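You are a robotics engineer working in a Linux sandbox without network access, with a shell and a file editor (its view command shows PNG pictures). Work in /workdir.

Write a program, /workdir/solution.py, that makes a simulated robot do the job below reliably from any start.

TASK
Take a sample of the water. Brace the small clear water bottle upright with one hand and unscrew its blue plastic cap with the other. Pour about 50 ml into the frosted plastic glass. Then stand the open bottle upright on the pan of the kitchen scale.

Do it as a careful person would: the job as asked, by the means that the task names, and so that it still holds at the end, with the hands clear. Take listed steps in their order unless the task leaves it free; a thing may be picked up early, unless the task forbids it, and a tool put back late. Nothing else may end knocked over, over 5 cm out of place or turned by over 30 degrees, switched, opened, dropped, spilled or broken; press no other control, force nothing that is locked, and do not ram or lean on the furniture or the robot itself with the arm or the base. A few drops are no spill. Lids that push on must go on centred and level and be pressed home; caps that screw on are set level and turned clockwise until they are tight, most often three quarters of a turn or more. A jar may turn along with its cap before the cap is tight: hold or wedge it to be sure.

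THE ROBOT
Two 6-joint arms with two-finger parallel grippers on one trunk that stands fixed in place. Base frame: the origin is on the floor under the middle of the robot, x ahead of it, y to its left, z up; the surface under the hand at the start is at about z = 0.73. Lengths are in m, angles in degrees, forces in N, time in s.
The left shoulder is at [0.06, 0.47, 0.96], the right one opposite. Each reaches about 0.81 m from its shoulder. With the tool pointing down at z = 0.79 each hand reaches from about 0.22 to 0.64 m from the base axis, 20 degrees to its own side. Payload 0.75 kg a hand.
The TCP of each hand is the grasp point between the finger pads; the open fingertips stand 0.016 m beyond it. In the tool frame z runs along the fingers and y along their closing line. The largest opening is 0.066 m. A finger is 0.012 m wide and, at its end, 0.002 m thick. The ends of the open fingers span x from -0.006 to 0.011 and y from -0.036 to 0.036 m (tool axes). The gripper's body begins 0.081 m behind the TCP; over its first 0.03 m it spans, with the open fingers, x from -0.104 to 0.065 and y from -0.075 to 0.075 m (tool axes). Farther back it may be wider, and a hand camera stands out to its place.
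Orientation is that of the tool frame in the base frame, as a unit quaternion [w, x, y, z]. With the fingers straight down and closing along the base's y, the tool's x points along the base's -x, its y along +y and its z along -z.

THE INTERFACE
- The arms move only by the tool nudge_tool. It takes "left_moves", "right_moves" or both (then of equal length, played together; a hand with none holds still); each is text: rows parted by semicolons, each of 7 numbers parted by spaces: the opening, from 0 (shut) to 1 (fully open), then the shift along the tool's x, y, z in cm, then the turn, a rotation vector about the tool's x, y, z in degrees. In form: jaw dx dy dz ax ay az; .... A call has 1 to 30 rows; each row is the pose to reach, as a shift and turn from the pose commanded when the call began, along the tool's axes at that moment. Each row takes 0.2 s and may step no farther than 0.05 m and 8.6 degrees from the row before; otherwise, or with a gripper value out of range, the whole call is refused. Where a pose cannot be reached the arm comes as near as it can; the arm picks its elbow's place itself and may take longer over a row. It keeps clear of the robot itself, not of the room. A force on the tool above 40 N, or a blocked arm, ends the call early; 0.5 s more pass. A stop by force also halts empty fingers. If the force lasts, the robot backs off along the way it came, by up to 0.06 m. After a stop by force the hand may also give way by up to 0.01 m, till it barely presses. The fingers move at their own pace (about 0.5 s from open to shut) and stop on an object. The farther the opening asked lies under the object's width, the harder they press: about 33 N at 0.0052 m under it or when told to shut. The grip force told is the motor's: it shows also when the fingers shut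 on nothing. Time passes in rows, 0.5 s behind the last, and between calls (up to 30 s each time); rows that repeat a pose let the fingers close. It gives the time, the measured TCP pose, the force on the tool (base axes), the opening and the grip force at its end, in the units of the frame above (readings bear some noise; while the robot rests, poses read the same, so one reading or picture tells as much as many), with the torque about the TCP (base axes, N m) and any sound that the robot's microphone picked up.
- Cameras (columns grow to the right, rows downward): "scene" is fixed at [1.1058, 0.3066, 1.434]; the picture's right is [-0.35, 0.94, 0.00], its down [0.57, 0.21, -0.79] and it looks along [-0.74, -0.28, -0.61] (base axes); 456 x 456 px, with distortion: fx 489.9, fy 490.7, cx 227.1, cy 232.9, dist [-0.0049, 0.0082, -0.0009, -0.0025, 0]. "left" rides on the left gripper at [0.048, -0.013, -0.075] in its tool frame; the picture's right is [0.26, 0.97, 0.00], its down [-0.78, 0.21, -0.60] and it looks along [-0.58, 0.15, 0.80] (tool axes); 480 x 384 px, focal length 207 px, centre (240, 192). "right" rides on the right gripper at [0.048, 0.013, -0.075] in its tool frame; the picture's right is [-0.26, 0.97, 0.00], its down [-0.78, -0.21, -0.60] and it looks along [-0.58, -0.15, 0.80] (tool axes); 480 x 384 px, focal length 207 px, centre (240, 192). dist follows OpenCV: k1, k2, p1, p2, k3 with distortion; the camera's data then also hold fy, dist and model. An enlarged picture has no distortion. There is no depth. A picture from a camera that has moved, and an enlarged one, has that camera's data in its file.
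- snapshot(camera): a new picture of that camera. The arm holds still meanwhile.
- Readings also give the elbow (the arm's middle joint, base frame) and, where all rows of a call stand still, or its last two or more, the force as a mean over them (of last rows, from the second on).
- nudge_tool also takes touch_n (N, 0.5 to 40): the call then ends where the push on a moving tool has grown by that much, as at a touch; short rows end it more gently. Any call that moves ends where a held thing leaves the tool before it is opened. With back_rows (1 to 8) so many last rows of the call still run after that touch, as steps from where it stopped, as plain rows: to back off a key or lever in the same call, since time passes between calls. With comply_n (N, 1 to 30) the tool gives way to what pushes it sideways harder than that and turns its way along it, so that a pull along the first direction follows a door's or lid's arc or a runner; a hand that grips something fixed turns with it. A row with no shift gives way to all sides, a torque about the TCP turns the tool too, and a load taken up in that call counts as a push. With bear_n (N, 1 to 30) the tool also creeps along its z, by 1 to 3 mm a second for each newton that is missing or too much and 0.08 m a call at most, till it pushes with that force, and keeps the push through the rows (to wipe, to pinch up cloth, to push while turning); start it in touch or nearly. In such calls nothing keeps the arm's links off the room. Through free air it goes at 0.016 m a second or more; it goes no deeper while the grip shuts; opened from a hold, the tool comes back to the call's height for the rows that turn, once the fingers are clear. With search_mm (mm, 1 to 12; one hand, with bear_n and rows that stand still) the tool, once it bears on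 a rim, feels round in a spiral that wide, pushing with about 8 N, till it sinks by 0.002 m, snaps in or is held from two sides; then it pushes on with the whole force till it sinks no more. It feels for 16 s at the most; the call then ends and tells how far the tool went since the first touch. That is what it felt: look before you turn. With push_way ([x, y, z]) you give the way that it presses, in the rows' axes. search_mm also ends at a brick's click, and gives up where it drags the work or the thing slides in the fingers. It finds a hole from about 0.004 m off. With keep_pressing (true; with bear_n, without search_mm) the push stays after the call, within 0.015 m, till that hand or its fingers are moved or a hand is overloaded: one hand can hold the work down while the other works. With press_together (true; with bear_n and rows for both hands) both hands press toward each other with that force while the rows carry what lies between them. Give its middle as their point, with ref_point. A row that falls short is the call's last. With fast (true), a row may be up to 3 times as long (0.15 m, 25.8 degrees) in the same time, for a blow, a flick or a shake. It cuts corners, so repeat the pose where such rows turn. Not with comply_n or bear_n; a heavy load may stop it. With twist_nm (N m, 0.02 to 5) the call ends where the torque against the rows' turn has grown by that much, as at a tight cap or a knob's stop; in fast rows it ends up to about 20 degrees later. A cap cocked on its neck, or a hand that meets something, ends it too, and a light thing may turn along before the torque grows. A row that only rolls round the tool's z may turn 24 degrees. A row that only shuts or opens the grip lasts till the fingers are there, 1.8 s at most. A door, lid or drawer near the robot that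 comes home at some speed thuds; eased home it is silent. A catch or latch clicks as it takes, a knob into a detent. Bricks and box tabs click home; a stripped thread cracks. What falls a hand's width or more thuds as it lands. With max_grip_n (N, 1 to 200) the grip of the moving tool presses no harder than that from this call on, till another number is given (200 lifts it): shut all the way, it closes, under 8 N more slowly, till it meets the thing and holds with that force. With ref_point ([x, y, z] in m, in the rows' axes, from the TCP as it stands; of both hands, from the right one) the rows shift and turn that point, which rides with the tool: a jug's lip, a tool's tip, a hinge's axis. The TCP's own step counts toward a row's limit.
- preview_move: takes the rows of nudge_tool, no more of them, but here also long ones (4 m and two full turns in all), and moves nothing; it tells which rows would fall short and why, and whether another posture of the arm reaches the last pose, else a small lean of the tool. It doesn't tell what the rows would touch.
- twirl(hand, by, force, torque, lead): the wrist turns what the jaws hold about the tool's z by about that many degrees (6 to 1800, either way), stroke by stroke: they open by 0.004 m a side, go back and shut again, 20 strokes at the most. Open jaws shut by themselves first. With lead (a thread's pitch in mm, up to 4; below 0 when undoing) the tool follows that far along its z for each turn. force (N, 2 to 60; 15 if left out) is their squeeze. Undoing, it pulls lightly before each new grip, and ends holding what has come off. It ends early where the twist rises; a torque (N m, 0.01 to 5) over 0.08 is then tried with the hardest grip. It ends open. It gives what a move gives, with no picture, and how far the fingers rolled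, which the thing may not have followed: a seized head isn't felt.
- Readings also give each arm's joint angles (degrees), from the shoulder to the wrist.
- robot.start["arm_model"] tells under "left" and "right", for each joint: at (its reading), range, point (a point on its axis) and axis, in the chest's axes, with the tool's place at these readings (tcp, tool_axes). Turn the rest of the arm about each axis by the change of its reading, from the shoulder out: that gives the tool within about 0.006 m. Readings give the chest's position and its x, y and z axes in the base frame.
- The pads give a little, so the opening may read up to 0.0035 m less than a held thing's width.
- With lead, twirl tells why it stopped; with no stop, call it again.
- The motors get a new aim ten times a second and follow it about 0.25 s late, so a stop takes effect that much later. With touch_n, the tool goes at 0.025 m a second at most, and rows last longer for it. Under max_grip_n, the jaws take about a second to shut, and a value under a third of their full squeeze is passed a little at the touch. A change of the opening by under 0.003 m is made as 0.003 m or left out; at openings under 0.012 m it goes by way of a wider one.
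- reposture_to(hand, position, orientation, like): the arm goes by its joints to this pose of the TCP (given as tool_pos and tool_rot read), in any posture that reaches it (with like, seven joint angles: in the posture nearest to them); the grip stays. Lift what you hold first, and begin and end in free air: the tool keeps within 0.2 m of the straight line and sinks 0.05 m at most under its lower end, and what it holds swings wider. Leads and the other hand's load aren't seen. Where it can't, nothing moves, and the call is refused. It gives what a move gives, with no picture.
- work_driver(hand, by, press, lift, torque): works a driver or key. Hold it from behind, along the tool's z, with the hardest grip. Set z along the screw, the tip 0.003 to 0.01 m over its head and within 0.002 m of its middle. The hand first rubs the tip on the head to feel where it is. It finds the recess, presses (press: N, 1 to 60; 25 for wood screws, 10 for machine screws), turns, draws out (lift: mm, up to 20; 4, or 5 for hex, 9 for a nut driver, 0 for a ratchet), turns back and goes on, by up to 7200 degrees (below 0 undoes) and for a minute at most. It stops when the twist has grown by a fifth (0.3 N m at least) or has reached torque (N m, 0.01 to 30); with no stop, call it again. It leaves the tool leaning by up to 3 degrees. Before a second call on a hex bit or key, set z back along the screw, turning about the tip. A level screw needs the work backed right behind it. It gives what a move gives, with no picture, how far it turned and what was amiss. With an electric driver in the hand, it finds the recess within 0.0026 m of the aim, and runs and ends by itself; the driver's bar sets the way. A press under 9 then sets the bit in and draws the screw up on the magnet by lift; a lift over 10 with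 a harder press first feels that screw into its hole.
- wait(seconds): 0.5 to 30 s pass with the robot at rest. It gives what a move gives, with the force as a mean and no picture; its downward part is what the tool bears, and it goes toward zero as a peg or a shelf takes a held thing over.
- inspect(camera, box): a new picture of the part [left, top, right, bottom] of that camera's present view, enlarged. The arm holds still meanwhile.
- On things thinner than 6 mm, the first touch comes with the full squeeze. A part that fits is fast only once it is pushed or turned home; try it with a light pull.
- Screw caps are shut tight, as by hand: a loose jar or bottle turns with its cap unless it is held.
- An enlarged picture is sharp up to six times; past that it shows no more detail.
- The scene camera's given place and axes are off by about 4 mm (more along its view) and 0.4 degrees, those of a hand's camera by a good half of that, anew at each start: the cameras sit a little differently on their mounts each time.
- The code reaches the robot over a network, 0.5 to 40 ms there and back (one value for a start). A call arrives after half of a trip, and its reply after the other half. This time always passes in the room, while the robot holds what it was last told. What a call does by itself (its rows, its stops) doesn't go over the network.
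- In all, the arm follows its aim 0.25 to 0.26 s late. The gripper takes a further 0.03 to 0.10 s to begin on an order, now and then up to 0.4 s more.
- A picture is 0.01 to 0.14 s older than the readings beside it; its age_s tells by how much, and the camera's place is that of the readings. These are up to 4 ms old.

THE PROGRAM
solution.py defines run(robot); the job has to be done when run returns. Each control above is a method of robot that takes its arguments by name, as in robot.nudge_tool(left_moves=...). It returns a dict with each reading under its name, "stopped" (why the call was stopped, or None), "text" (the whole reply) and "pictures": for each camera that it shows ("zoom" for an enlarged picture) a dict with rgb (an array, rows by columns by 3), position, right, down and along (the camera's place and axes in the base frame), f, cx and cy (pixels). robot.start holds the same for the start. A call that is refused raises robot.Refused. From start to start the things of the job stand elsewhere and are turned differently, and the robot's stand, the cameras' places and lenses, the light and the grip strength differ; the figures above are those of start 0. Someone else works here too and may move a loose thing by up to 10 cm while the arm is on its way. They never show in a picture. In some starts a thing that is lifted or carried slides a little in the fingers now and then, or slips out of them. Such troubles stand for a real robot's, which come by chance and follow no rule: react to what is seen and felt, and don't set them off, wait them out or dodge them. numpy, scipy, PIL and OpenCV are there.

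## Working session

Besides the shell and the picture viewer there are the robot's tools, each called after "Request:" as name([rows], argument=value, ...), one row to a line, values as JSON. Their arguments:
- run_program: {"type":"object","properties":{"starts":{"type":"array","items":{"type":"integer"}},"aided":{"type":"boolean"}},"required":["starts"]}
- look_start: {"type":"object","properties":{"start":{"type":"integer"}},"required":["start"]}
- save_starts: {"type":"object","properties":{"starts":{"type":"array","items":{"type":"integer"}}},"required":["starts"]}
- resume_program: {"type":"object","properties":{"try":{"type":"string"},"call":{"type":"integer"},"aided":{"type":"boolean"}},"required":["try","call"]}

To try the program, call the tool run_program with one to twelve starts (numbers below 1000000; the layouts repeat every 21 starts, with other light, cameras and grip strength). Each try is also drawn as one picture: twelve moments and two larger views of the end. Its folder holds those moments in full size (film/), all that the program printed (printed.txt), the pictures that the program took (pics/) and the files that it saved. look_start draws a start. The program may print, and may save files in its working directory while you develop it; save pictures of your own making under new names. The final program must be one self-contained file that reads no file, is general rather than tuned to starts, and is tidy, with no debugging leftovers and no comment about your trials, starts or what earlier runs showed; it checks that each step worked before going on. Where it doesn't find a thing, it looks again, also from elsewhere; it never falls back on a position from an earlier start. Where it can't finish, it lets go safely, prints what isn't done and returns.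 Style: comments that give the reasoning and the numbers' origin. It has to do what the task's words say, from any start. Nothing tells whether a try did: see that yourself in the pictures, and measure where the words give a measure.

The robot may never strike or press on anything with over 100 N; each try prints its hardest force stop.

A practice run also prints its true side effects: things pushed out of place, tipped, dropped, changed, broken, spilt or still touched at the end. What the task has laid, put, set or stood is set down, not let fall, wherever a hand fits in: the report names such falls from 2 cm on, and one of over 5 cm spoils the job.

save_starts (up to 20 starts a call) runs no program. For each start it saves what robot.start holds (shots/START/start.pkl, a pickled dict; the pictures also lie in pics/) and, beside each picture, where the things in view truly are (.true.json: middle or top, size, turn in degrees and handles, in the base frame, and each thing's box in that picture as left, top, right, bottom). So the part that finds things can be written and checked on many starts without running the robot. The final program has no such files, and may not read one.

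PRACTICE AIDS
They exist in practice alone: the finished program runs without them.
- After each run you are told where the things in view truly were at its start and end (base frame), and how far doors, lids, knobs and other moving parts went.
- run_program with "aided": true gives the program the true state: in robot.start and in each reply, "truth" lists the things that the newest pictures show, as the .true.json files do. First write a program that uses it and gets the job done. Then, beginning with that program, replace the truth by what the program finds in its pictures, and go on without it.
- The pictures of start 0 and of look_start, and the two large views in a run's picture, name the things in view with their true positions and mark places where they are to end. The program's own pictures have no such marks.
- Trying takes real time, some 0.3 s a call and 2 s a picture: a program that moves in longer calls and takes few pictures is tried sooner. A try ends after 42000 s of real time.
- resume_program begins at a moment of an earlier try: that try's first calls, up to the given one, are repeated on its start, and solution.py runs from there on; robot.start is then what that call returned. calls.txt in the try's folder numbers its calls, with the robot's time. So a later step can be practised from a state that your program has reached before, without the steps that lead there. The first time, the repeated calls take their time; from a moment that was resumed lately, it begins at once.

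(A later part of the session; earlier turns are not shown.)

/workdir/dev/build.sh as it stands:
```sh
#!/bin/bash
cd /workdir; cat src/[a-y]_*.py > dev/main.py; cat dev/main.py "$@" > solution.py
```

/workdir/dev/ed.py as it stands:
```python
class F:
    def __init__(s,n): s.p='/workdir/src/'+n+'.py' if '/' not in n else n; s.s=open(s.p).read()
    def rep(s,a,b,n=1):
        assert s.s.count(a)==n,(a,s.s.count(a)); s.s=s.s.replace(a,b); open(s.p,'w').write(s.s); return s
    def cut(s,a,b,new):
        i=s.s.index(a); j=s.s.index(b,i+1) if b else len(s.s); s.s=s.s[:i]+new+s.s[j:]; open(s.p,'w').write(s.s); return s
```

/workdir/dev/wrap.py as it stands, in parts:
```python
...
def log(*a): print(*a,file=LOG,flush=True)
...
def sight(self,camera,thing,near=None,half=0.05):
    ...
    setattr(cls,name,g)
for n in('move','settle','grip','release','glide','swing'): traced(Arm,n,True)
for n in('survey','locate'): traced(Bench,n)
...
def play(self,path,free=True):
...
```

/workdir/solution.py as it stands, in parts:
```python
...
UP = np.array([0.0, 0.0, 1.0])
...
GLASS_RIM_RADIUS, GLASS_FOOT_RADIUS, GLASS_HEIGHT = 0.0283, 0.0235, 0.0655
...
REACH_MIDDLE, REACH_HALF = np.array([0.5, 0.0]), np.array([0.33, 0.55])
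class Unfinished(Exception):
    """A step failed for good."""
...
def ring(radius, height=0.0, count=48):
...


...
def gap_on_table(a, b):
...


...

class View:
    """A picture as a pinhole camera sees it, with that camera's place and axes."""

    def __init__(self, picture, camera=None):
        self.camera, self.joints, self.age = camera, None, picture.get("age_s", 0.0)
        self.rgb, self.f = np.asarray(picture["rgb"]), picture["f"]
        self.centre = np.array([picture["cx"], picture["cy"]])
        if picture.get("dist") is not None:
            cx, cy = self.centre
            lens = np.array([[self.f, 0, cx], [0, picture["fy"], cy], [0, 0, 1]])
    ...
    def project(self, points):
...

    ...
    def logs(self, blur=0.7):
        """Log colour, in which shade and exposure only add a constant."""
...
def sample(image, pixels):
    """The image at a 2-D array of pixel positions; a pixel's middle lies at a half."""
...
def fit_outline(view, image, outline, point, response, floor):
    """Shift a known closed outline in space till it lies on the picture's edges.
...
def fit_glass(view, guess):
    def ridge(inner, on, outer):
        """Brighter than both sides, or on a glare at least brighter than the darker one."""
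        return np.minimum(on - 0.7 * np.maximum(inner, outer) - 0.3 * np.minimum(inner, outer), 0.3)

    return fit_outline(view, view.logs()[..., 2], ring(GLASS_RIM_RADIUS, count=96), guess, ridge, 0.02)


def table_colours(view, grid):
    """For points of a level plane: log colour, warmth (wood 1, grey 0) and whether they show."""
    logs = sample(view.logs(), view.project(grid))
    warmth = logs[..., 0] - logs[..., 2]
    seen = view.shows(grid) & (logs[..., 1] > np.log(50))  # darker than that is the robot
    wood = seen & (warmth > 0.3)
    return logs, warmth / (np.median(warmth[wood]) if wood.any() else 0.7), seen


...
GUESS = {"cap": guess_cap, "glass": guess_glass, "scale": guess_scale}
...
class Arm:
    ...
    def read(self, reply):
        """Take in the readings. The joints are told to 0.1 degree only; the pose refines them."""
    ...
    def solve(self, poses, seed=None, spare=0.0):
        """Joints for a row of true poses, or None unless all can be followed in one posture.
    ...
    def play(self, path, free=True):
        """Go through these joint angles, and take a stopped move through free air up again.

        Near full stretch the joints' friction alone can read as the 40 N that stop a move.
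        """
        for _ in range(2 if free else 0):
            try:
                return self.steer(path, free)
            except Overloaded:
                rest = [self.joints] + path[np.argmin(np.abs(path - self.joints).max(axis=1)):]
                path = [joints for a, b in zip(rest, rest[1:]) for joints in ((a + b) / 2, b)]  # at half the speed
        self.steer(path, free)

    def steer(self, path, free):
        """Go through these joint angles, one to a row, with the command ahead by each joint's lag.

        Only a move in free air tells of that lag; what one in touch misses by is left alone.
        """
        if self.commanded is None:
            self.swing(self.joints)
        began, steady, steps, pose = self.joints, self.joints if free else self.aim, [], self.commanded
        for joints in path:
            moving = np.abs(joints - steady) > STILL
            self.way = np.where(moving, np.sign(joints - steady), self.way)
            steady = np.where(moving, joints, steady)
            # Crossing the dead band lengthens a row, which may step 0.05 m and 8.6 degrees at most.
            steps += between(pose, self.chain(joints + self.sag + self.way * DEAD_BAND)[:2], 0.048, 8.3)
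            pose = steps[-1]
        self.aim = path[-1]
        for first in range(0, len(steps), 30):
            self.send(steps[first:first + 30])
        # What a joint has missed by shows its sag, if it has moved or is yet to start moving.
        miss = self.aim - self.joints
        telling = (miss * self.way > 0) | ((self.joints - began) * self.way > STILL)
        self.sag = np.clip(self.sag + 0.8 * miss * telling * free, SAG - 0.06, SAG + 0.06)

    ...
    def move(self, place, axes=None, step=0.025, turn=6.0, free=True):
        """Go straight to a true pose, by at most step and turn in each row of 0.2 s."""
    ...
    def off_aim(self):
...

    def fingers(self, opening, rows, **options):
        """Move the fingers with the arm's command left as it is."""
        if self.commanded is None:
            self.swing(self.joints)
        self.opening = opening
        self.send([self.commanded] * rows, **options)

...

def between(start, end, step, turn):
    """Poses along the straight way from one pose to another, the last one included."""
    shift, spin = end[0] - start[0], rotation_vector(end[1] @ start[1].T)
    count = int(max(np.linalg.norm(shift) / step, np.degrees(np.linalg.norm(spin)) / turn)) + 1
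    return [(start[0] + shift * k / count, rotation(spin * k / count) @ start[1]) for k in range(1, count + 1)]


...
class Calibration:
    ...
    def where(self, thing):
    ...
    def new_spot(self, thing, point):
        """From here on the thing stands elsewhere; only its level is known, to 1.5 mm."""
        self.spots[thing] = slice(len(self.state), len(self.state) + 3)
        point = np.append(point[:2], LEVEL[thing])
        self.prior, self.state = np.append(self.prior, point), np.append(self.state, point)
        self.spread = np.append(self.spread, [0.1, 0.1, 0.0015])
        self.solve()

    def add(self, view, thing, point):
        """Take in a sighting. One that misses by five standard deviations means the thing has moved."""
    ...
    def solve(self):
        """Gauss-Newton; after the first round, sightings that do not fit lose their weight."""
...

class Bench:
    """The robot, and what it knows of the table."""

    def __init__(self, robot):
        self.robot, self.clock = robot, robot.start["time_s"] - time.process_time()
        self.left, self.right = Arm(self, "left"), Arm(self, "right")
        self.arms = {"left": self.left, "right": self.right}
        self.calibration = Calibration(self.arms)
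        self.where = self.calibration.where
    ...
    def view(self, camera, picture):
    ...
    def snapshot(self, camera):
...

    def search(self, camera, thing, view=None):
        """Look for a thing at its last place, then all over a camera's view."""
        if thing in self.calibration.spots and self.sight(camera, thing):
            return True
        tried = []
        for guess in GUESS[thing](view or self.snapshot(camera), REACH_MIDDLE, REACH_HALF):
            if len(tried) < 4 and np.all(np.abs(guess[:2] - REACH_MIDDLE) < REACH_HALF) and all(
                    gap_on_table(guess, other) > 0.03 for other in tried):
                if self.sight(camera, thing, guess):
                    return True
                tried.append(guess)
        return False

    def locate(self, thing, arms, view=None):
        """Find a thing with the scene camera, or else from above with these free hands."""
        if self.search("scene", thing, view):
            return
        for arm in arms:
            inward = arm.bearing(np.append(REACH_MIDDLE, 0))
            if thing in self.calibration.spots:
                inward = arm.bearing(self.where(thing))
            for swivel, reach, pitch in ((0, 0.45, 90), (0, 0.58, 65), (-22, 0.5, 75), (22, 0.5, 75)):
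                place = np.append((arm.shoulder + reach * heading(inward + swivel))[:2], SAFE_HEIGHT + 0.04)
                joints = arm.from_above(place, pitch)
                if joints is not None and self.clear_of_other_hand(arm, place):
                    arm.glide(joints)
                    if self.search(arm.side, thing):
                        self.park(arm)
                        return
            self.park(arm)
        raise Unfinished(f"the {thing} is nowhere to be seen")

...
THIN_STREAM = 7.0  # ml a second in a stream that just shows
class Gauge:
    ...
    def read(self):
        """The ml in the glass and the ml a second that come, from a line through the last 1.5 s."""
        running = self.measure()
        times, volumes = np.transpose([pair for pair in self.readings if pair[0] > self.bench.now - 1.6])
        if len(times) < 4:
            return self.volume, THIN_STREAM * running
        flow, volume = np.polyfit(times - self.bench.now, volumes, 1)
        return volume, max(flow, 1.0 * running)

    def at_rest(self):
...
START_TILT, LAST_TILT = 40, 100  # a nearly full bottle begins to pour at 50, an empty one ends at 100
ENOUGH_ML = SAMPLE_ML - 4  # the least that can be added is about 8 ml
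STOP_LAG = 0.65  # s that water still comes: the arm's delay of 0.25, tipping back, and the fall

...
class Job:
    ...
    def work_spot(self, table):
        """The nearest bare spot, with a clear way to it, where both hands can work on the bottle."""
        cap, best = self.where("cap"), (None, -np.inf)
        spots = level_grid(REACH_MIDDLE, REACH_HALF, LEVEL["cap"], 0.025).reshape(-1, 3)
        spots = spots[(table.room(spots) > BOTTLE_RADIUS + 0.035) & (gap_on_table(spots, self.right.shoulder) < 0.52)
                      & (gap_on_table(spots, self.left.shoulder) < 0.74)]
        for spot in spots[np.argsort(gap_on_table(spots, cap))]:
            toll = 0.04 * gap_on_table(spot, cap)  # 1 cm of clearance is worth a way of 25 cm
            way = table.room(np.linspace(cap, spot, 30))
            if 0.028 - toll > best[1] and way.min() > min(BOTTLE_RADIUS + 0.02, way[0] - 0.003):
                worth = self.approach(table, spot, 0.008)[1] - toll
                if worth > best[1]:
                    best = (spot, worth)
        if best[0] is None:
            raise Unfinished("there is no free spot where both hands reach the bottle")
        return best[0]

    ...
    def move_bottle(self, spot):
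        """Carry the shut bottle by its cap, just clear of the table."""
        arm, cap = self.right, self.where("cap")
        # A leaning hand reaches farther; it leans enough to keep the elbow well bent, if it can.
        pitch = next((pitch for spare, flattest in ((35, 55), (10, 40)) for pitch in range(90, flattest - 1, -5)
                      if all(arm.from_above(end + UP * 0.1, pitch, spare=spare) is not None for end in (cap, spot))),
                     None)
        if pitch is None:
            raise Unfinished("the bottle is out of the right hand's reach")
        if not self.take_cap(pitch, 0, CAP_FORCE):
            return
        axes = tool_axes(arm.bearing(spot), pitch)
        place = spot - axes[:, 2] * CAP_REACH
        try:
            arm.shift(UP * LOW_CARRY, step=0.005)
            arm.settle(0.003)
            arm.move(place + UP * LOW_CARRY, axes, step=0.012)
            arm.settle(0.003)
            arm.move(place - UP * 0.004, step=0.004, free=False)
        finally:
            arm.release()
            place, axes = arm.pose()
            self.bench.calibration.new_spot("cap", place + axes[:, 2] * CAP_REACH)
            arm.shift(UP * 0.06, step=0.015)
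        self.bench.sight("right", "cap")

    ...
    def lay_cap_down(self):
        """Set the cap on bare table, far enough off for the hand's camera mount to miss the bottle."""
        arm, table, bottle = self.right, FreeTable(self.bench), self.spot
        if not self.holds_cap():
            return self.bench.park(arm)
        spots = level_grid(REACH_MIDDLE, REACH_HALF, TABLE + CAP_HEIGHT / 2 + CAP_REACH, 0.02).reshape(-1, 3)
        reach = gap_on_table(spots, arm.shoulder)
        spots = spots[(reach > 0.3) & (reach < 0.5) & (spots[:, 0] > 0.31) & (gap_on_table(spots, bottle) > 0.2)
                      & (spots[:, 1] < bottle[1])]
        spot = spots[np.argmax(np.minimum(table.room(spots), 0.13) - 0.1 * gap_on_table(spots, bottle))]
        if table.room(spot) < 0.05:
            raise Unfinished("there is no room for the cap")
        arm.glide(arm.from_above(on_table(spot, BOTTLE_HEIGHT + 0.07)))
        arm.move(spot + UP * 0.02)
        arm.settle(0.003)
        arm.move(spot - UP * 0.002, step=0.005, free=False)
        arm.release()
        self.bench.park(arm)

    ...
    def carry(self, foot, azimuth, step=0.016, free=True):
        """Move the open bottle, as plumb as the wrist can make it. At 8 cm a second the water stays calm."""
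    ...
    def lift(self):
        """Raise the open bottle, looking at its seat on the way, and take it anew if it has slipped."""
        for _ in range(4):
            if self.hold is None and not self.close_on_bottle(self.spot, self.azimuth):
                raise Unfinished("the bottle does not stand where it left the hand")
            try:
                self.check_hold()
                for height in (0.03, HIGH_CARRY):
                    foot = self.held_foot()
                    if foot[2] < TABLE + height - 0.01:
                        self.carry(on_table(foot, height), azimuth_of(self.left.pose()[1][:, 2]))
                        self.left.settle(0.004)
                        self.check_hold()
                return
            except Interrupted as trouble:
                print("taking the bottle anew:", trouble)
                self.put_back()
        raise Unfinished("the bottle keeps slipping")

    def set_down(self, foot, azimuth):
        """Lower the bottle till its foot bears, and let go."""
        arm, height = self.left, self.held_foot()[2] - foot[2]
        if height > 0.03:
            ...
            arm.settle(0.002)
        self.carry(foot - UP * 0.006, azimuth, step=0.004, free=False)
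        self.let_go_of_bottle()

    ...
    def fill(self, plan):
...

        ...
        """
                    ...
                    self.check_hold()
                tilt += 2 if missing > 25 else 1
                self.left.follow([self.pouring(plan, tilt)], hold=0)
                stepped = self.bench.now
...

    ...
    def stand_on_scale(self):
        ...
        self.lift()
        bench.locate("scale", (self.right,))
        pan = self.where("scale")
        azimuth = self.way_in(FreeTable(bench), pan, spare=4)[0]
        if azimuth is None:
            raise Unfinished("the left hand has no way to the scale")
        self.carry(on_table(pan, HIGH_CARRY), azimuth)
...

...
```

```bash
cd /workdir && cat > /tmp/e1.py <<'E'
import sys; sys.path.insert(0,'dev')
from ed import F
F('b_see').rep('''    return fit_outline(view, view.logs()[..., 2], ring(GLASS_RIM_RADIUS, count=96), guess, ridge, 0.02)
''','''    blue = view.logs()[..., 2]
    rim, share = fit_outline(view, blue, ring(GLASS_RIM_RADIUS, count=96), guess, ridge, 0.02)
    # The frosted wall is light from any side, unlike dark things whose glints happen to form a ring.
    inside = sample(view.logs()[..., 1], view.project(rim + ring(0.7 * GLASS_RIM_RADIUS))[None])
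    return rim, share * (np.median(inside) > DARK)
''').rep('''    blue = view.logs()[..., 2]
    rim, share = fit_outline(view, blue, ring''','''    logs = view.logs()
    rim, share = fit_outline(view, logs[..., 2], ring''').rep("inside = sample(view.logs()[..., 1], view","inside = sample(logs[..., 1], view"
).rep("(logs[..., 1] > np.log(50))  # darker than that is the robot","(logs[..., 1] > DARK)"
).rep('''class View:
''','''DARK = np.log(50)  # in log green: the robot is darker than this, the table is lighter even in shade


class View:
''')
F('d_cal').rep('''        self.solve()
        return moved
''','''        self.solve()
''')
F('e_bench').cut('''    def search(self''','''    def locate(self''','''    def search(self, camera, thing, view=None):
        """Look for a thing at its last place, then as far round that as two moves of 10 cm may take it."""
        known = thing in self.calibration.spots
        if known and self.sight(camera, thing):
            return True
        middle, half = (self.where(thing)[:2], np.full(2, 0.2)) if known else (REACH_MIDDLE, REACH_HALF)
        tried = []
        for guess in GUESS[thing](view or self.snapshot(camera), middle, half):
            if len(tried) < 4 and np.all(np.abs(guess[:2] - middle) < half) and all(
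                    gap_on_table(guess, other) > 0.03 for other in tried):
                if self.sight(camera, thing, guess):
                    return True
                tried.append(guess)
        return False

''')
F('c_arm').cut('''        """Go through these joint angles, and take a stopped move''','''    def steer(self''','''        """Go through these joint angles, and take a move through free air up again if force stops it."""
        for _ in range(2 if free else 0):
            try:
                return self.steer(path, free)
            except Overloaded:
                reached = np.argmin(np.abs(path - self.joints).max(axis=1))
                path = stairs([self.joints] + path[reached + 1:-1:3] + path[-1:])
        return self.steer(path, free)

''').rep('''    def fingers(self''','''    def sink(self, within):
        """Repeat the aim while friction holds the tool higher above it than this."""
        for _ in range(4):
            if self.off_aim()[2] > within:
                self.play([self.aim] * 2)

    def fingers(self''').rep('''def between(start''','''def stairs(path):
    """The same way in steps on which shoulder and elbow first both raise the tool, then both lower it.

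    Near full stretch their friction alone can read as the 40 N that stop a move, if they turn
    against each other. Turning the same way, it reads as half of that.
    """
    steps = []
    for start, end in zip(path, path[1:]):
        top = (start + end) / 2
        top[1:3] = np.minimum(start, end)[1:3] - np.radians(0.8)  # across the elbow's dead band
        steps += [top, top, end, end]
    return steps


def between(start''')
F('f_water').rep('''        if len(times) < 4:
            return self.volume, THIN_STREAM * running
        flow, volume = np.polyfit(times - self.bench.now, volumes, 1)
        return volume, max(flow, 1.0 * running)
''','''        flow, volume = np.polyfit(times - self.bench.now, volumes, 1) if np.ptp(times) > 0.5 else (0.0, self.volume)
        return volume, max(flow, running * (THIN_STREAM if len(times) < 4 else 1.0))
''')
F('g_job').rep("STOP_LAG = 0.65","SINK = 0.006  # a thing is set down this far past where it should bear; the soft arm presses with under 1 N\nSTOP_LAG = 0.5"
).rep('''            arm.move(place - UP * 0.004, step=0.004, free=False)
''','''            arm.move(place - UP * SINK, step=0.004, free=False)
            arm.sink(2 * SINK)
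''').rep('''        arm.move(spot - UP * 0.002, step=0.005, free=False)
''','''        arm.move(spot - UP * 0.002, step=0.005, free=False)
        arm.sink(SINK)
''').rep('''        self.carry(foot - UP * 0.006, azimuth, step=0.004, free=False)
''','''        self.carry(foot - UP * SINK, azimuth, step=0.004, free=False)
        arm.sink(2 * SINK)
''').rep('''            toll = 0.04 * gap_on_table(spot, cap)  # 1 cm of clearance is worth a way of 25 cm
''','''            # 1 cm of clearance is worth a way of 25 cm, or 10 cm of the stretch that makes lifting hard.
            toll = 0.04 * gap_on_table(spot, cap) + 0.1 * max(0.0, gap_on_table(spot, self.left.shoulder) - 0.66)
''').rep('''                tilt += 2 if missing > 25 else 1
''','''                tilt += 2 if missing > 25 and tilt < FINE_TILT else 1
''').rep('''ENOUGH_ML =''','''FINE_TILT = 76  # from here on the water's surface is over 70 cm2, so that small steps are needed
ENOUGH_ML =''').rep('''        bench.locate("scale", (self.right,))
        pan''','''        try:
            bench.locate("scale", (self.right,))
        except Lost:
            print("the left arm hides the scale; going by where it was last seen")
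        pan''').rep('"the bottle keeps slipping"','"the bottle cannot be lifted in a firm hold"')
F('e_bench').rep('''raise Unfinished(f"the {thing} is nowhere to be seen")''','''raise Lost(f"the {thing} is nowhere to be seen")''').rep('''class Bench:''','''class Lost(Unfinished):
    """No camera shows a thing."""


class Bench:''')
E
python3 /tmp/e1.py && sed -i "s/for n in('move','settle','grip'/for n in('move','settle','sink','grip'/" dev/wrap.py && dev/build.sh dev/wrap.py && python3 -c "import ast;ast.parse(open('solution.py').read())" && python3 dev/t8.py | cut -c1-1800
```

```text
0: 0/10 0/6 0/1(0.89) | 1: 1/6 0/6 0/1(0.83) | 2: 0/4 0/6 0/1(0.74) | 3: 0/7 0/6 0/1(0.85) | 4: 0/3 0/6 0/1(0.75) | 5: 0/8 0/6 0/1(0.90) | 6: 0/7 0/6 0/1(0.88) | 7: 0/5 0/6 0/1(0.68) | 8: 0/6 0/6 0/1(0.84) | 9: 0/6 0/6 0/1(0.93) | 10: 0/4 0/6 0/1(0.93) | 11: 0/5 0/6 0/1(0.85) | 12: 0/5 0/6 0/1(0.93) | 13: 0/4 0/6 0/1(0.79) | 14: 0/4 0/6 0/1(0.94) | 15: 1/6 0/6 0/1(0.97) | 16: 0/2 0/6 0/1(0.80) | 17: 0/5 0/6 0/1(0.93) | 18: 0/6 0/6 0/1(0.81) | 19: 0/4 0/6 0/1(0.80) | 20: 0/16 0/6 0/1(0.69) | 21: 0/3 0/6 0/1(0.83) | 22: 1/6 1/6 0/1(0.94) | 23: 0/4 0/6 0/1(0.88) | 24: 0/4 0/6 0/1(0.89) | 25: 0/5 0/6 0/1(0.93) | 26: 1/2 0/6 MISS/1(0.37) | 27: 0/6 0/6 0/1(0.92) | 28: 0/11 0/6 0/1(0.93) | 29: 0/4 0/6 0/1(0.85) | 30: 0/5 0/6 0/1(0.92) | 31: 0/4 0/6 0/1(0.89) | 32: 0/5 0/6 0/1(0.95) | 33: 0/6 0/6 0/1(0.92) | 34: 0/4 0/6 0/1(0.94) | 35: 0/5 0/6 0/1(0.87) | 36: 0/2 0/6 0/1(0.90) | 37: 0/3 0/6 0/1(0.94) | 38: 1/7 0/6 0/1(0.92) | 39: 0/5 0/6 0/1(0.86)
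0 s:glass 1.00 e=[1.7 3.7] r=0.6% | s:cap 0.98 e=[3.6 7.4] r=-0.5% | s:scale 0.89 e=[-2.  6.] r=-0.0% | l:glass 0.98 e=[2.1 0.7] r=-0.3% | l:glass 0.88 e=[ 2.8 -2.1] r=-1.7%
5 s:glass 1.00 e=[-10.7  -5.1] r=0.0% | s:cap 0.92 e=[-9.8 -7.9] r=-0.9% | s:scale 0.93 e=[-10.  -6.] r=0.5% | l:glass 1.00 e=[-10.3  -9.7] r=-0.2% | l:glass 0.96 e=[-20.4  -7.7] r=1.2%
7 s:glass 1.00 e=[-1.9 -0.9] r=0.4% | s:cap 1.00 e=[-1.7 -0.7] r=-0.7% | s:scale 0.70 e=[-2. -2.] r=-0.2% | l:glass 0.98 e=[2.7 4.3] r=0.1% | l:glass 0.98 e=[ 4.6 -1. ] r=-0.4%
9 s:glass 0.96 e=[-1.4  3.9] r=0.8% | s:cap 0.85 e=[-0.8  3. ] r=-1.3% | s:scale 0.89 e=[-2.  2.] r=0.2% | l:glass 1.00 e=[-8.   3.8] r=0.5% | l:glass 1.00 e=[-13.1   9. ] r=1.7%
15 s:glass 0.83 e=[  1.  -11.9] r=0.3% | s:cap 0.94 e=[  0.8 -10.4] r=-0.4% | s:scale 0.93 e=[ -2. -10.] r=0.2% | l:glass 0.96 e=[20.3  6.8] r=1.2% | l:glass 0.98 e=[32.2 -5.8] r=-0.8%
19 s:glass 1.00 e=[2.  6.2] r=-0.2% | s:cap 1.00 e=[2.1 8.7] r=-0.3% | s:scale 0.82 e=[-2.  6.] r=-0.4% | l:glass 1.00 e=[-12.6 -13.2] r=-0.7% | l:glass MISS [np.float64(0.17), np.float64(0.38), np.float64(0.0), np.float64(0.17), np.float64(0.23), np.float64(0.0)]
```

Request:
run_program(starts=[7,1,26,2], aided=true)

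```text
start 7: the program ran to its end; ended at 276 s after 273 calls; force stops 0; side effects: none; picture: runs/022_start7/film.png
truly, at the start (base frame, m): still water bottle middle [0.453, -0.029, 0.826], turned -159.0 degrees; frosted plastic glass middle [0.357, 0.0, 0.763], turned 53.0 degrees; kitchen scale pan top [0.61, 0.068, 0.748], turned 0.0 degrees; bottle cap middle [0.453, -0.029, 0.918], turned -159.0 degrees; wooden cube middle [0.555, 0.295, 0.75], turned -78.0 degrees; plastic spoon middle [0.267, -0.496, 0.785], turned -149.0 degrees; kitchen scale middle [0.61, 0.05, 0.739], turned 0.0 degrees; wooden cube middle [0.485, 0.41, 0.75], turned -49.0 degrees; wooden cube middle [0.585, 0.355, 0.75], turned -63.0 degrees; large plastic mug middle [0.251, -0.49, 0.773], turned 120.0 degrees
truly, at the end (base frame, m): still water bottle middle [0.612, 0.061, 0.844], turned -113.0 degrees; frosted plastic glass middle [0.357, 0.0, 0.763], turned 53.0 degrees; kitchen scale pan top [0.61, 0.068, 0.748], turned 0.0 degrees; steel nail middle [0.307, -0.714, 0.835], turned -97.0 degrees; steel nail middle [0.295, -0.803, 0.835], turned -97.0 degrees; steel nail middle [0.29, -0.85, 0.835], turned -97.0 degrees; steel nail middle [0.285, -0.897, 0.835], turned -97.0 degrees; polystyrene foam block middle [0.299, -0.802, 0.776], turned -97.0 degrees; kitchen scale middle [0.61, 0.05, 0.739], turned 0.0 degrees; wooden cube middle [0.555, 0.295, 0.75], turned -78.0 degrees; wooden cube middle [0.585, 0.355, 0.75], turned -63.0 degrees; kitchen scale tare button middle [0.665, -0.036, 0.749], slid to -0.0 (shut 0.0, open 0.002); wooden cube middle [0.485, 0.41, 0.75], turned -49.0 degrees; measuring tape hook middle [0.46, -0.719,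 0.747], slid to -0.0 (shut 0.0, open 0.045); tape lock slider middle [0.468, -0.748, 0.747], slid to 0.0 (shut 0.0, open 0.007); wooden cube middle [0.69, 0.402, 0.75], turned -112.0 degrees
truly, parts that move: measuring tape hook slides from 0 (shut) to 45 (open) mm: -0 at the start, -0 to -0 on the way, -0 at the end; kitchen scale tare button slides from 0 (shut) to 2 (open) mm: -0 at the start, -0 to -0 on the way, -0 at the end; tape lock slider slides from 0 (shut) to 7 (open) mm: 0 at the start, 0 to 0 on the way, 0 at the end
poured 52 ml
done

start 1: the program ran to its end; ended at 258 s after 275 calls; force stops 0; side effects: none; picture: runs/022_start1/film.png
truly, at the start (base frame, m): still water bottle middle [0.576, -0.134, 0.826], turned -165.0 degrees; frosted plastic glass middle [0.492, 0.242, 0.763], turned -125.0 degrees; kitchen scale pan top [0.66, 0.118, 0.748], turned 0.0 degrees; steel nail middle [0.353, -0.707, 0.835], turned -97.0 degrees; steel nail middle [0.345, -0.753, 0.835], turned -97.0 degrees; steel nail middle [0.358, -0.663, 0.835], turned -97.0 degrees; steel nail middle [0.341, -0.8, 0.835], turned -97.0 degrees; steel nail middle [0.335, -0.847, 0.835], turned -97.0 degrees; polystyrene foam block middle [0.35, -0.752, 0.776], turned -97.0 degrees; measuring tape hook middle [0.511, -0.669, 0.747], slid to -0.0 (shut 0.0, open 0.045); tape lock slider middle [0.519, -0.697, 0.747], slid to 0.0 (shut 0.0, open 0.007); tape measure middle [0.551, -0.678, 0.747], turned -143.0 degrees; plastic spoon middle [0.317, -0.446, 0.785], turned -149.0 degrees; large plastic mug middle [0.301, -0.439, 0.773], turned 120.0 degrees; wrist strap middle [0.593, -0.75, 0.736]; yellow tape marker middle [0.559, -0.872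, 0.73], turned -101.0 degrees
truly, at the end (base frame, m): still water bottle middle [0.662, 0.12, 0.844], turned -90.0 degrees; frosted plastic glass middle [0.492, 0.242, 0.763], turned -125.0 degrees; kitchen scale pan top [0.66, 0.118, 0.748], turned 0.0 degrees; plastic spoon middle [0.317, -0.446, 0.785], turned -149.0 degrees; large plastic mug middle [0.301, -0.439, 0.773], turned 120.0 degrees; kitchen scale middle [0.66, 0.1, 0.739], turned 0.0 degrees; steel nail middle [0.358, -0.663, 0.835], turned -97.0 degrees; wooden cube middle [0.605, 0.345, 0.75], turned -78.0 degrees; steel nail middle [0.353, -0.707, 0.835], turned -97.0 degrees; kitchen scale tare button middle [0.715, 0.014, 0.749], slid to -0.0 (shut 0.0, open 0.002); wooden cube middle [0.73, 0.262, 0.75], turned -82.0 degrees; bottle cap middle [0.495, -0.29, 0.738], turned -15.0 degrees; wooden cube middle [0.635, 0.405, 0.75], turned -63.0 degrees; wooden cube middle [0.535, 0.46, 0.75], turned -49.0 degrees; polystyrene foam block middle [0.35, -0.752, 0.776], turned -97.0 degrees; tape lock slider middle [0.519, -0.697, 0.747], slid to 0.0 (shut 0.0, open 0.007)
truly, parts that move: measuring tape hook slides from 0 (shut) to 45 (open) mm: -0 at the start, -0 to -0 on the way, -0 at the end; tape lock slider slides from 0 (shut) to 7 (open) mm: 0 at the start, 0 to 0 on the way, 0 at the end; kitchen scale tare button slides from 0 (shut) to 2 (open) mm: -0 at the start, -0 to -0 on the way, -0 at the end
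poured 57 ml
done

start 26: the program ran to its end; ended at 265 s after 262 calls; force stops 0; side effects: none; picture: runs/022_start26/film.png
truly, at the start (base frame, m): still water bottle middle [0.523, -0.162, 0.826], turned -37.0 degrees; frosted plastic glass middle [0.394, 0.16, 0.763], turned 140.0 degrees; kitchen scale pan top [0.66, 0.118, 0.748], turned 0.0 degrees; steel nail middle [0.345, -0.753, 0.835], turned -97.0 degrees; steel nail middle [0.353, -0.708, 0.835], turned -97.0 degrees; steel nail middle [0.34, -0.8, 0.835], turned -97.0 degrees; steel nail middle [0.335, -0.847, 0.835], turned -97.0 degrees; polystyrene foam block middle [0.349, -0.752, 0.776], turned -97.0 degrees; measuring tape hook middle [0.51, -0.669, 0.747], slid to -0.0 (shut 0.0, open 0.045); tape lock slider middle [0.519, -0.698, 0.747], slid to 0.0 (shut 0.0, open 0.007); tape measure middle [0.551, -0.679, 0.747], turned -143.0 degrees; plastic spoon middle [0.317, -0.446, 0.785], turned -149.0 degrees; bottle cap middle [0.523, -0.162, 0.918], turned -37.0 degrees; large plastic mug middle [0.301, -0.44, 0.773], turned 120.0 degrees; wrist strap middle [0.592, -0.75, 0.736]; yellow tape marker middle [0.558, -0.873, 0.73], turned -101.0 degrees
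truly, at the end (base frame, m): still water bottle middle [0.663, 0.114, 0.844], turned 24.0 degrees; frosted plastic glass middle [0.394, 0.16, 0.763], turned 140.0 degrees; kitchen scale pan top [0.66, 0.118, 0.748], turned 0.0 degrees; steel nail middle [0.345, -0.753, 0.835], turned -97.0 degrees; steel nail middle [0.353, -0.708, 0.835], turned -97.0 degrees; steel nail middle [0.357, -0.664, 0.835], turned -97.0 degrees; kitchen scale middle [0.66, 0.1, 0.739], turned 0.0 degrees; polystyrene foam block middle [0.349, -0.752, 0.776], turned -97.0 degrees; wooden cube middle [0.605, 0.345, 0.75], turned -78.0 degrees; wooden cube middle [0.73, 0.262, 0.75], turned -82.0 degrees; kitchen scale tare button middle [0.715, 0.014, 0.749], slid to -0.0 (shut 0.0, open 0.002); wooden cube middle [0.635, 0.405, 0.75], turned -63.0 degrees; wooden cube middle [0.535, 0.46, 0.75], turned -49.0 degrees; plastic spoon middle [0.317, -0.446, 0.785], turned -149.0 degrees; large plastic mug middle [0.301, -0.44, 0.773], turned 120.0 degrees; wooden cube middle [0.74, 0.452, 0.75], turned -112.0 degrees
truly, parts that move: measuring tape hook slides from 0 (shut) to 45 (open) mm: -0 at the start, -0 to -0 on the way, -0 at the end; tape lock slider slides from 0 (shut) to 7 (open) mm: 0 at the start, 0 to 0 on the way, 0 at the end; kitchen scale tare button slides from 0 (shut) to 2 (open) mm: -0 at the start, -0 to -0 on the way, -0 at the end
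poured 52 ml
done

start 2: the program ran to its end; ended at 261 s after 262 calls; force stops 1, the hardest at 40 N; side effects: spilled 6 ml or g; something was spilt; picture: runs/022_start2/film.png
truly, at the start (base frame, m): still water bottle middle [0.403, 0.024, 0.826], turned 120.0 degrees; frosted plastic glass middle [0.393, 0.204, 0.763], turned 175.0 degrees; kitchen scale pan top [0.61, 0.118, 0.748], turned 0.0 degrees; bottle cap middle [0.403, 0.024, 0.918], turned 120.0 degrees; wooden cube middle [0.555, 0.345, 0.75], turned -78.0 degrees
truly, at the end (base frame, m): still water bottle middle [0.625, 0.105, 0.844], turned 155.0 degrees; frosted plastic glass middle [0.393, 0.204, 0.763], turned 175.0 degrees; kitchen scale pan top [0.61, 0.118, 0.748], turned 0.0 degrees; plastic spoon middle [0.267, -0.446, 0.785], turned -149.0 degrees; large plastic mug middle [0.251, -0.44, 0.773], turned 120.0 degrees; kitchen scale middle [0.61, 0.1, 0.739], turned 0.0 degrees; steel nail middle [0.307, -0.664, 0.835], turned -97.0 degrees; steel nail middle [0.303, -0.708, 0.835], turned -97.0 degrees; kitchen scale tare button middle [0.665, 0.014, 0.749], slid to -0.0 (shut 0.0, open 0.002); bottle cap middle [0.475, -0.27, 0.738], turned -105.0 degrees; measuring tape hook middle [0.46, -0.669, 0.747], slid to -0.0 (shut 0.0, open 0.045); funnel middle [0.85, 0.15, 0.792], turned -70.0 degrees; tape measure middle [0.501, -0.679, 0.747], turned -143.0 degrees; tape lock slider middle [0.469, -0.698, 0.747], slid to 0.0 (shut 0.0, open 0.007); polystyrene foam block middle [0.299, -0.752, 0.776], turned -97.0 degrees; steel nail middle [0.29, -0.8, 0.835], turned -97.0 degrees
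truly, parts that move: measuring tape hook slides from 0 (shut) to 45 (open) mm: -0 at the start, -0 to -0 on the way, -0 at the end; tape lock slider slides from 0 (shut) to 7 (open) mm: 0 at the start, 0 to 0 on the way, 0 at the end; kitchen scale tare button slides from 0 (shut) to 2 (open) mm: -0 at the start, -0 to -0 on the way, -0 at the end
trying again: the right arm stopped: stopped in row 1 (right hand): the force on the tool passed its limit at 40 N (the readings are from after the stop); the commanded pose is now the measured one
taking the bottle anew: the bottle has slipped
poured 91 ml
done
```

```bash
cd /workdir && grep -v "stops so far" runs/022_start2/log.txt | sed -n '/>> pour/,$p' | grep -vE "V 0.0 run 0" | cut -c1-230 | head -100
```

```text
#124 t=156.8 >> pour
#124 t=156.8 >> lift
HELD # 125 gap 0.0525 marks 379 change [-0.3  0. ] [ 0.3 -0.2] true-believed in tool [-0.5 -2.5  0.8] tilt 1 believed 0.5
#126 t=158.7   l.move at [403. -87. 862.] off [ 1.  -0.2 -1.1] dq [-0.1  0.2 -0.3 -0.3  0.1  0.4] sag [ 0.2 -1.5 -0.2  0.2 -0.1 -0.3] gap 0.0519 F [6.4, -9.5, -10.6] q [ 55.  47.  91. -24. -42.  17.]
#126 t=158.7   l.settle at [403. -87. 862.] off [ 1.  -0.2 -1.1] dq [-0.1  0.2 -0.3 -0.3  0.1  0.4] sag [ 0.2 -1.5 -0.2  0.2 -0.1 -0.3] gap 0.0519 F [6.4, -9.5, -10.6] q [ 55.  47.  91. -24. -42.  17.]
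HELD # 127 gap 0.0519 marks 379 change [28.3  3.3] [-1.9 -0.6] true-believed in tool [-2.1 -2.4  1.3] tilt 6 believed 2.1
#127 t=158.8 >> put_back
HELD # 128 gap 0.0519 marks 379 change [26.7  6.4] [-6.6  0.8] true-believed in tool [-0.5 -1.5 -1.9] tilt 6 believed 6.8
#128 t=159.0 >> set_down [ 0.401 -0.081  0.73 ] -68.3102236608965
#129 t=160.2   l.move at [404. -89. 862.] off [2.7 0.  7.7] dq [-0.2 -0.5  0.   0.6 -0.5 -0.6] sag [ 0.2 -1.5 -0.2  0.2 -0.1 -0.3] gap 0.0516 F [1.1, -0.1, -7.1] q [ 55.  45.  90. -27. -34.  20.]
#129 t=160.2   l.sink at [404. -89. 862.] off [2.7 0.  7.7] dq [-0.2 -0.5  0.   0.6 -0.5 -0.6] sag [ 0.2 -1.5 -0.2  0.2 -0.1 -0.3] gap 0.0516 F [1.1, -0.1, -7.1] q [ 55.  45.  90. -27. -34.  20.]
#130 t=161.7   l.release at [404. -90. 862.] off [ 1.7 -0.9  8. ] dq [-0.1 -0.6 -0.1  0.3 -0.3 -0.3] sag [ 0.2 -1.5 -0.2  0.2 -0.1 -0.3] gap 0.0657 F [0.5, 1.5, -6.2] q [ 56.  45.  90. -27. -33.  20.]
#131 t=164.8   l.move at [370.  -6. 863.] off [ 1.7 -0.6  4.1] dq [-0.1 -0.2 -0.1  0.2 -0.5 -0.1] sag [ 0.2 -1.4 -0.1  0.1  0.3 -0.2] gap 0.0657 F [6.7, -10.9, -9.9] q [ 52.  35. 113. -26. -46.  15.]
#131 t=164.8 << set_down None bottle [0.405, -0.091, 0.826] 121.0 0 @ 164.8
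#131 t=164.8 << put_back None bottle [0.405, -0.091, 0.826] 121.0 0 @ 164.8
#131 t=164.8 >> close_on_bottle [ 0.401 -0.081  0.73 ] -68.3102236608965
#132 t=165.9   l.move at [370.  -3. 838.] off [ 0.8 -1.2  3.4] dq [ 0.1 -0.2 -0.1  0.4 -0.1 -0.2] sag [ 0.2 -1.2  0.  -0.2  0.4 -0. ] gap 0.0657 F [-6.0, 7.2, 8.7] q [ 52.  42. 113. -22. -58.  10.]
#133 t=166.8   l.settle at [370.  -3. 836.] off [-0.1 -0.5  1.2] dq [-0.1 -0.  -0.1 -0.6 -0.1  0.5] sag [ 0.3 -1.2  0.1  0.3  0.4 -0.4] gap 0.0657 F [0.2, -1.5, 2.5] q [ 52.  42. 113. -23. -58.  11.]
LABEL 134 [ 3.3 -5.5  0.1] in cam [ 0.7 -2.6  5.8] 0.81
#135 t=168.0   l.move at [384. -35. 835.] off [0.3 0.6 0.4] dq [ 0.  -0.1  0.2  0.3  0.  -0.3] sag [ 0.2 -1.1 -0.   0.   0.4 -0.1] gap 0.0657 F [-6.3, 11.4, 7.4] q [ 53.  45. 105. -22. -53.  12.]
#135 t=168.0   l.settle at [384. -35. 835.] off [0.3 0.6 0.4] dq [ 0.  -0.1  0.2  0.3  0.  -0.3] sag [ 0.2 -1.1 -0.   0.   0.4 -0.1] gap 0.0657 F [-6.3, 11.4, 7.4] q [ 53.  45. 105. -22. -53.  12.]
LABEL 136 [ 1.8 -3.   0.2] in cam [ 0.3 -1.3  3.3] 0.71
#137 t=168.9   l.move at [386. -43. 835.] off [-1.4  0.2 -0.4] dq [ 0.3 -0.   0.3  0.8 -0.2 -0.5] sag [ 0.  -1.  -0.3 -0.6  0.5  0.3] gap 0.0657 F [-7.2, 11.0, 6.8] q [ 54.  46. 103. -22. -52.  12.]
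#142 t=173.6   l.settle at [388. -43. 835.] off [ 0.3 -0.2  0.4] dq [ 0.  -0.  -0.1  0.2 -0.   0.1] sag [ 0.1 -1.1 -0.3 -0.2  0.2 -0.2] gap 0.0657 F [-1.0, 1.0, -8.3] q [ 53.  46. 102. -22. -52.  13.]
#143 t=176.4   l.move at [410. -95. 838.] off [ 2.1 -0.5  3.1] dq [-0.1 -0.1 -0.3  0.  -0.  -0.3] sag [ 0.2 -1.1 -0.1 -0.2  0.3  0. ] gap 0.0657 F [-8.0, 12.6, 6.6] q [ 55.  52.  87. -23. -43.  16.]
#144 t=179.1   l.grip at [408. -96. 838.] off [ 0.5 -2.   2.8] dq [ 0.   0.  -0.5 -0.4  0.1 -0.1] sag [ 0.2 -1.1 -0.1 -0.2  0.3  0. ] gap 0.0531 F [-7.7, 10.7, 7.2] q [ 55.  52.  87. -24. -43.  16.]
#145 t=179.2 << close_on_bottle True bottle [0.406, -0.092, 0.826] 126.0 1 @ 179.1
HELD # 146 gap 0.0531 marks 485 change [ 0.1 -0. ] [ 0.1 -0. ] true-believed in tool [-0.4 -1.   2.2] tilt 1 believed 0.1
#147 t=181.1   l.move at [407. -93. 850.] off [ -1.7   2.8 -17.7] dq [-0.1  1.3  0.1 -0.4  0.5  0.3] sag [ 0.3 -2.1 -0.2  0.1 -0.1 -0.2] gap 0.0525 F [7.4, -11.0, -15.4] q [ 55.  49.  89. -25. -40.  18.]
#153 t=187.1   l.settle at [408. -97. 872.] off [-0.7 -0.6  4.2] dq [-0.  -0.3  0.1 -0.4 -0.3  0.3] sag [ 0.2 -0.5 -0.1  0.2  0.5 -0.1] gap 0.0519 F [-1.5, -1.1, 7.0] q [ 55.  47.  89. -25. -41.  17.]
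HELD # 154 gap 0.0519 marks 485 change None true-believed in tool [31.4 -0.5  7. ] tilt 5 believed 0.5
#155 t=188.9   l.move at [409. -93. 913.] off [  1.    4.6 -24.7] dq [-0.2  1.6  0.6  0.2  0.5 -0. ] sag [ 0.4 -1.8 -0.6  0.1  0.1 -0.1] gap 0.0519 F [6.3, -10.8, -13.8] q [ 55.  41.  90. -30. -33.  24.]
#156 t=189.8   l.settle at [408. -96. 935.] off [-0.5  1.2 -3.2] dq [-0.1  0.   0.3 -0.4  0.2  0.2] sag [ 0.4 -1.9 -0.8  0.4 -0.1 -0.2] gap 0.0519 F [1.3, -0.7, -13.0] q [ 55.  39.  90. -30. -33.  24.]
HELD # 157 gap 0.0519 marks 485 change None true-believed in tool [32.  -0.6  8.3] tilt 8 believed 0.5
#157 t=189.9 << lift None bottle [0.406, -0.092, 0.89] 126.0 8 @ 189.8
#158 t=190.1 sight scene glass True  miss 0.4 err [-1.7 -0.2 -0.3]
#158 t=190.1 >> plan_pour
#158 t=190.3 << plan_pour (Plan(toward=np.float64(-128.76401368032012), azimuth=np.float64(-38.764013680320126), floor=0.033), array([ 1.0913,  0.6819,  0.8091, -0.0054,  1.3062, -0.1137])) bottle [0.406, -0.093, 0.89] 126.0 8 @ 1
#159 t=195.6   l.move at [446. 256. 943.] off [ 2.2 -1.7  5.5] dq [-0.1 -0.1 -0.5 -0.3 -0.7  0.3] sag [ 0.5 -1.8 -0.4  0.4  0.5 -0.2] gap 0.0519 F [9.6, -5.8, -13.6] q [ 22.  11. 143. -23. -59.  11.]
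#160 t=199.7   r.glide at [337.  66. 983.] off [ -0.2  -0.1 -10.1] dq [-0.1  0.9  0.1  0.4  0.1  0.1] sag [ 0.  -1.5 -0.1 -0.2 -0.1  0.1] gap 0.066 F [-12.6, -23.8, -6.3] q [62. 40. 47.  0. 75. -6.]
#162 t=201.5   r.settle at [337.  67. 992.] off [-0.3  0.9 -0.9] dq [-0.   0.1 -0.   0.2 -0.2  0.4] sag [ 0.  -2.2  0.2 -0.2 -0.  -0.1] gap 0.066 F [12.3, 23.3, 2.6] q [63. 39. 46. -0. 75. -6.]
#163 t=201.7 sight right glass True  miss 0.6 err [-1.7 -0.1 -0.3]
HELD # 164 gap 0.0519 marks 485 change None true-believed in tool [31.8  0.9 11.1] tilt 10 believed 1.3
#165 t=204.1   l.move at [448. 258. 868.] off [ 2.2 -2.   2.8] dq [ 0.3 -0.5 -0.4  0.3  0.9  1. ] sag [ 0.2 -1.4 -0.1  0.1 -0.2 -1.1] gap 0.0519 F [-5.2, 4.0, 8.4] q [ 27.  30. 142.  -9. -77. -37.]
#166 t=205.0   l.settle at [445. 258. 866.] off [-0.7 -1.6  0.1] dq [ 0.2  0.2 -0.1 -0.1 -0.5  0.2] sag [ 0.1 -1.6 -0.   0.2  0.2 -1.2] gap 0.0519 F [4.7, -2.5, 4.5] q [ 26.  31. 143.  -9. -78. -38.]
HELD # 169 gap 0.0519 marks 485 change None true-believed in tool [32.9  0.9 11.3] tilt 41 believed 39.8
HELD # 174 gap 0.0519 marks 485 change None true-believed in tool [32.5  1.6 11.4] tilt 45 believed 43.9
HELD # 179 gap 0.0519 marks 485 change None true-believed in tool [32.4  1.  11.9] tilt 49 believed 48.1
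HELD # 184 gap 0.0519 marks 485 change None true-believed in tool [33.2  0.8 12. ] tilt 53 believed 52.1
HELD # 189 gap 0.0519 marks 485 change None true-believed in tool [33.   1.2 11.6] tilt 56 believed 55.8
HELD # 194 gap 0.0519 marks 485 change None true-believed in tool [32.8  1.3 12.4] tilt 61 believed 60.0
HELD # 199 gap 0.0519 marks 485 change None true-believed in tool [32.9  0.6 12.6] tilt 64 believed 63.9
HELD # 204 gap 0.0519 marks 485 change None true-believed in tool [33.2  0.8 12.1] tilt 68 believed 67.7
HELD # 209 gap 0.0519 marks 485 change None true-believed in tool [33.3  0.5 12.1] tilt 72 believed 72.0
HELD # 214 gap 0.0519 marks 485 change None true-believed in tool [33.   0.8 12.2] tilt 76 believed 76.0
HELD # 223 gap 0.0519 marks 485 change None true-believed in tool [33.4  0.  12.3] tilt 81 believed 80.2
GAUGE #225 t=223.15 tilt 81.0 V 0.0 run 1 fit 0.0 flow 7.0
GAUGE #226 t=223.29 tilt 81.0 V 0.0 run 1 fit 0.0 flow 7.0
GAUGE #227 t=223.44 tilt 81.0 V 0.0 run 1 fit 0.0 flow 1.0
GAUGE #228 t=223.58 tilt 81.0 V 0.0 run 1 fit 0.0 flow 1.0
GAUGE #229 t=223.73 tilt 81.0 V 0.0 run 1 fit 0.0 flow 1.0
GAUGE #230 t=223.87 tilt 81.0 V 0.0 run 1 fit 0.0 flow 1.0
GAUGE #231 t=224.02 tilt 81.0 V 0.0 run 1 fit 0.0 flow 1.0
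GAUGE #232 t=224.17 tilt 81.0 V 0.0 run 1 fit 0.0 flow 1.0
GAUGE #234 t=224.74 tilt 81.8 V 71.2 run 1 fit 48.2 flow 42.2
REST 91.0 [91. 91. 91.] after [48.2 42.2] lag 1.01 tilt 81.8
#240 t=231.3   l.move at [443. 258. 937.] off [-0.6  0.4 -0.9] dq [ 0.   0.1  0.2  0.2 -0.2 -0.8] sag [-0.  -1.7 -0.1 -0.3  0.  -0.3] gap 0.0519 F [-0.7, -0.4, -16.7] q [ 22.  11. 144. -23. -59.   9.]
#241 t=232.4   r.move at [ 335.   64. 1034.] off [-1.5 -2.2  4.5] dq [ 0.1 -0.9  0.8 -0.2 -0.  -0.2] sag [ 0.  -1.5 -0.5  0.  -0.   0. ] gap 0.066 F [-14.4, -28.5, -12.1] q [63. 40. 36. -1. 84. -7.]
#242 t=236.6   r.glide at [ 355. -417. 1055.] off [-0.4  0.9  5.2] dq [ 0.2 -0.7 -0.2 -0.1 -0.   0.1] sag [-0.2 -0.9 -0.3  0.1  0.  -0.1] gap 0.066 F [12.5, 2.7, 4.3] q [ 10. -12. 104.  -1.  87.   0.]
#242 t=236.6 << pour None bottle [0.445, 0.26, 0.894] 156.0 9 @ 236.6
#242 t=236.6 >> stand_on_scale
#242 t=236.6 >> lift
HELD # 243 gap 0.0519 marks 485 change None true-believed in tool [31.6  1.1 11.7] tilt 9 believed 0.7
#243 t=236.7 << lift None bottle [0.445, 0.26, 0.894] 156.0 9 @ 236.6
#243 t=236.7 >> locate scale (<<run_path>.Arm object at 0x7f6de1940f50>,)
#244 t=237.3 sight scene scale True  miss 1.5 err [-1.7  2.4  0. ]
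#244 t=237.3 << locate None bottle [0.445, 0.26, 0.894] 156.0 9 @ 236.7
#245 t=240.7   l.move at [612. 120. 938.] off [-1.1  4.6 -0.2] dq [-0.3 -0.6  0.9 -0.2  0.  -0.2] sag [ 0.3 -1.2 -0.8 -0.1 -0.  -0.1] gap 0.0519 F [-14.1, 8.3, 1.4] q [ 29.  37.  93. -28. -34.  22.]
HELD # 246 gap 0.0519 marks 485 change None true-believed in tool [31.4 -0.8 11.1] tilt 8 believed 0.4
#247 t=241.4 sight scene scale True  miss 1.7 err [-2.3  1.8  0. ]
#247 t=241.4 >> set_down [0.6077 0.1198 0.748 ] -42.5085204757686
#248 t=242.9   l.move at [616. 112. 891.] off [ 3.4 -2.8  9.7] dq [ 0.1 -0.3 -1.  -0.1  0.   0.1] sag [ 0.2 -1.  -0.1 -0.  -0.  -0.3] gap 0.0519 F [-10.9, 6.9, 8.0] q [ 30.  45.  90. -24. -40.  17.]
#254 t=248.4   l.settle at [614. 113. 890.] off [ 1.1 -1.8  9. ] dq [ 0.1 -0.6 -0.3 -0.2 -0.1  0.4] sag [ 0.2  1.9  1.  -0.5  1.5 -0.3] gap 0.0519 F [-7.9, 4.5, 21.9] q [ 30.  44.  91. -24. -40.  17.]
#255 t=250.7   l.move at [615. 112. 865.] off [ 2.5 -2.3 15.1] dq [ 0.1 -1.1 -0.3 -0.   0.   0.1] sag [ 0.2  1.9  1.  -0.5  1.5 -0.3] gap 0.0519 F [-7.5, 4.4, 29.3] q [ 30.  48.  90. -23. -43.  15.]
#257 t=252.6   l.sink at [613. 113. 861.] off [ 0.7 -2.2 11.5] dq [ 0.1 -0.9 -0.  -0.2 -0.5  0.1] sag [ 0.2  2.2  1.2 -0.7  2.3 -0.2] gap 0.0519 F [5.9, -5.2, 27.8] q [ 30.  48.  90. -23. -44.  15.]
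#258 t=254.3   l.release at [597. 122. 797.] off [-15.6   7.5 -53.2] dq [ 0.   3.2  1.7 -0.9  1.6  0.2] sag [ 0.2  2.2  1.2 -0.7  2.3 -0.2] gap 0.066 F [2.2, -1.3, 3.6] q [ 30.  53.  92. -24. -42.  15.]
#259 t=257.4   l.move at [531. 182. 805.] off [-15.6   6.1 -49.6] dq [ 0.2  3.7  1.2 -0.3  2.   0. ] sag [ 0.1 -0.7  0.2 -0.7  0.7 -0.2] gap 0.066 F [8.7, -5.6, -12.0] q [ 26.  43. 114. -23. -54.  11.]
#259 t=257.4 << set_down None bottle [0.625, 0.105, 0.844] 155.0 0 @ 257.4
#260 t=258.3   l.move at [542. 179. 844.] off [-3.   2.2 -9.5] dq [-0.2  0.5  0.4 -0.7  0.7  0.4] sag [ 0.2 -1.1 -0.1 -0.1  0.2 -0.5] gap 0.066 F [-0.8, 0.1, -8.6] q [ 26.  40. 114. -24. -55.  12.]
LABEL 261 [ 13.5 -10.6  -0.4] in cam [ 0.6 -7.4 15.5] 0.85
#262 t=260.6   l.move at [ 515.  206. 1028.] off [-1.3  2.  -1.7] dq [-0.2 -0.1  0.5 -0.1 -0.3 -0.3] sag [ 0.4 -1.  -0.5 -0.   0.4 -0.3] gap 0.066 F [1.1, -0.9, -9.4] q [ 24.   8. 121. -39. -35.  31.]
#262 t=260.6 << stand_on_scale None bottle [0.625, 0.105, 0.844] 155.0 0 @ 260.6
```

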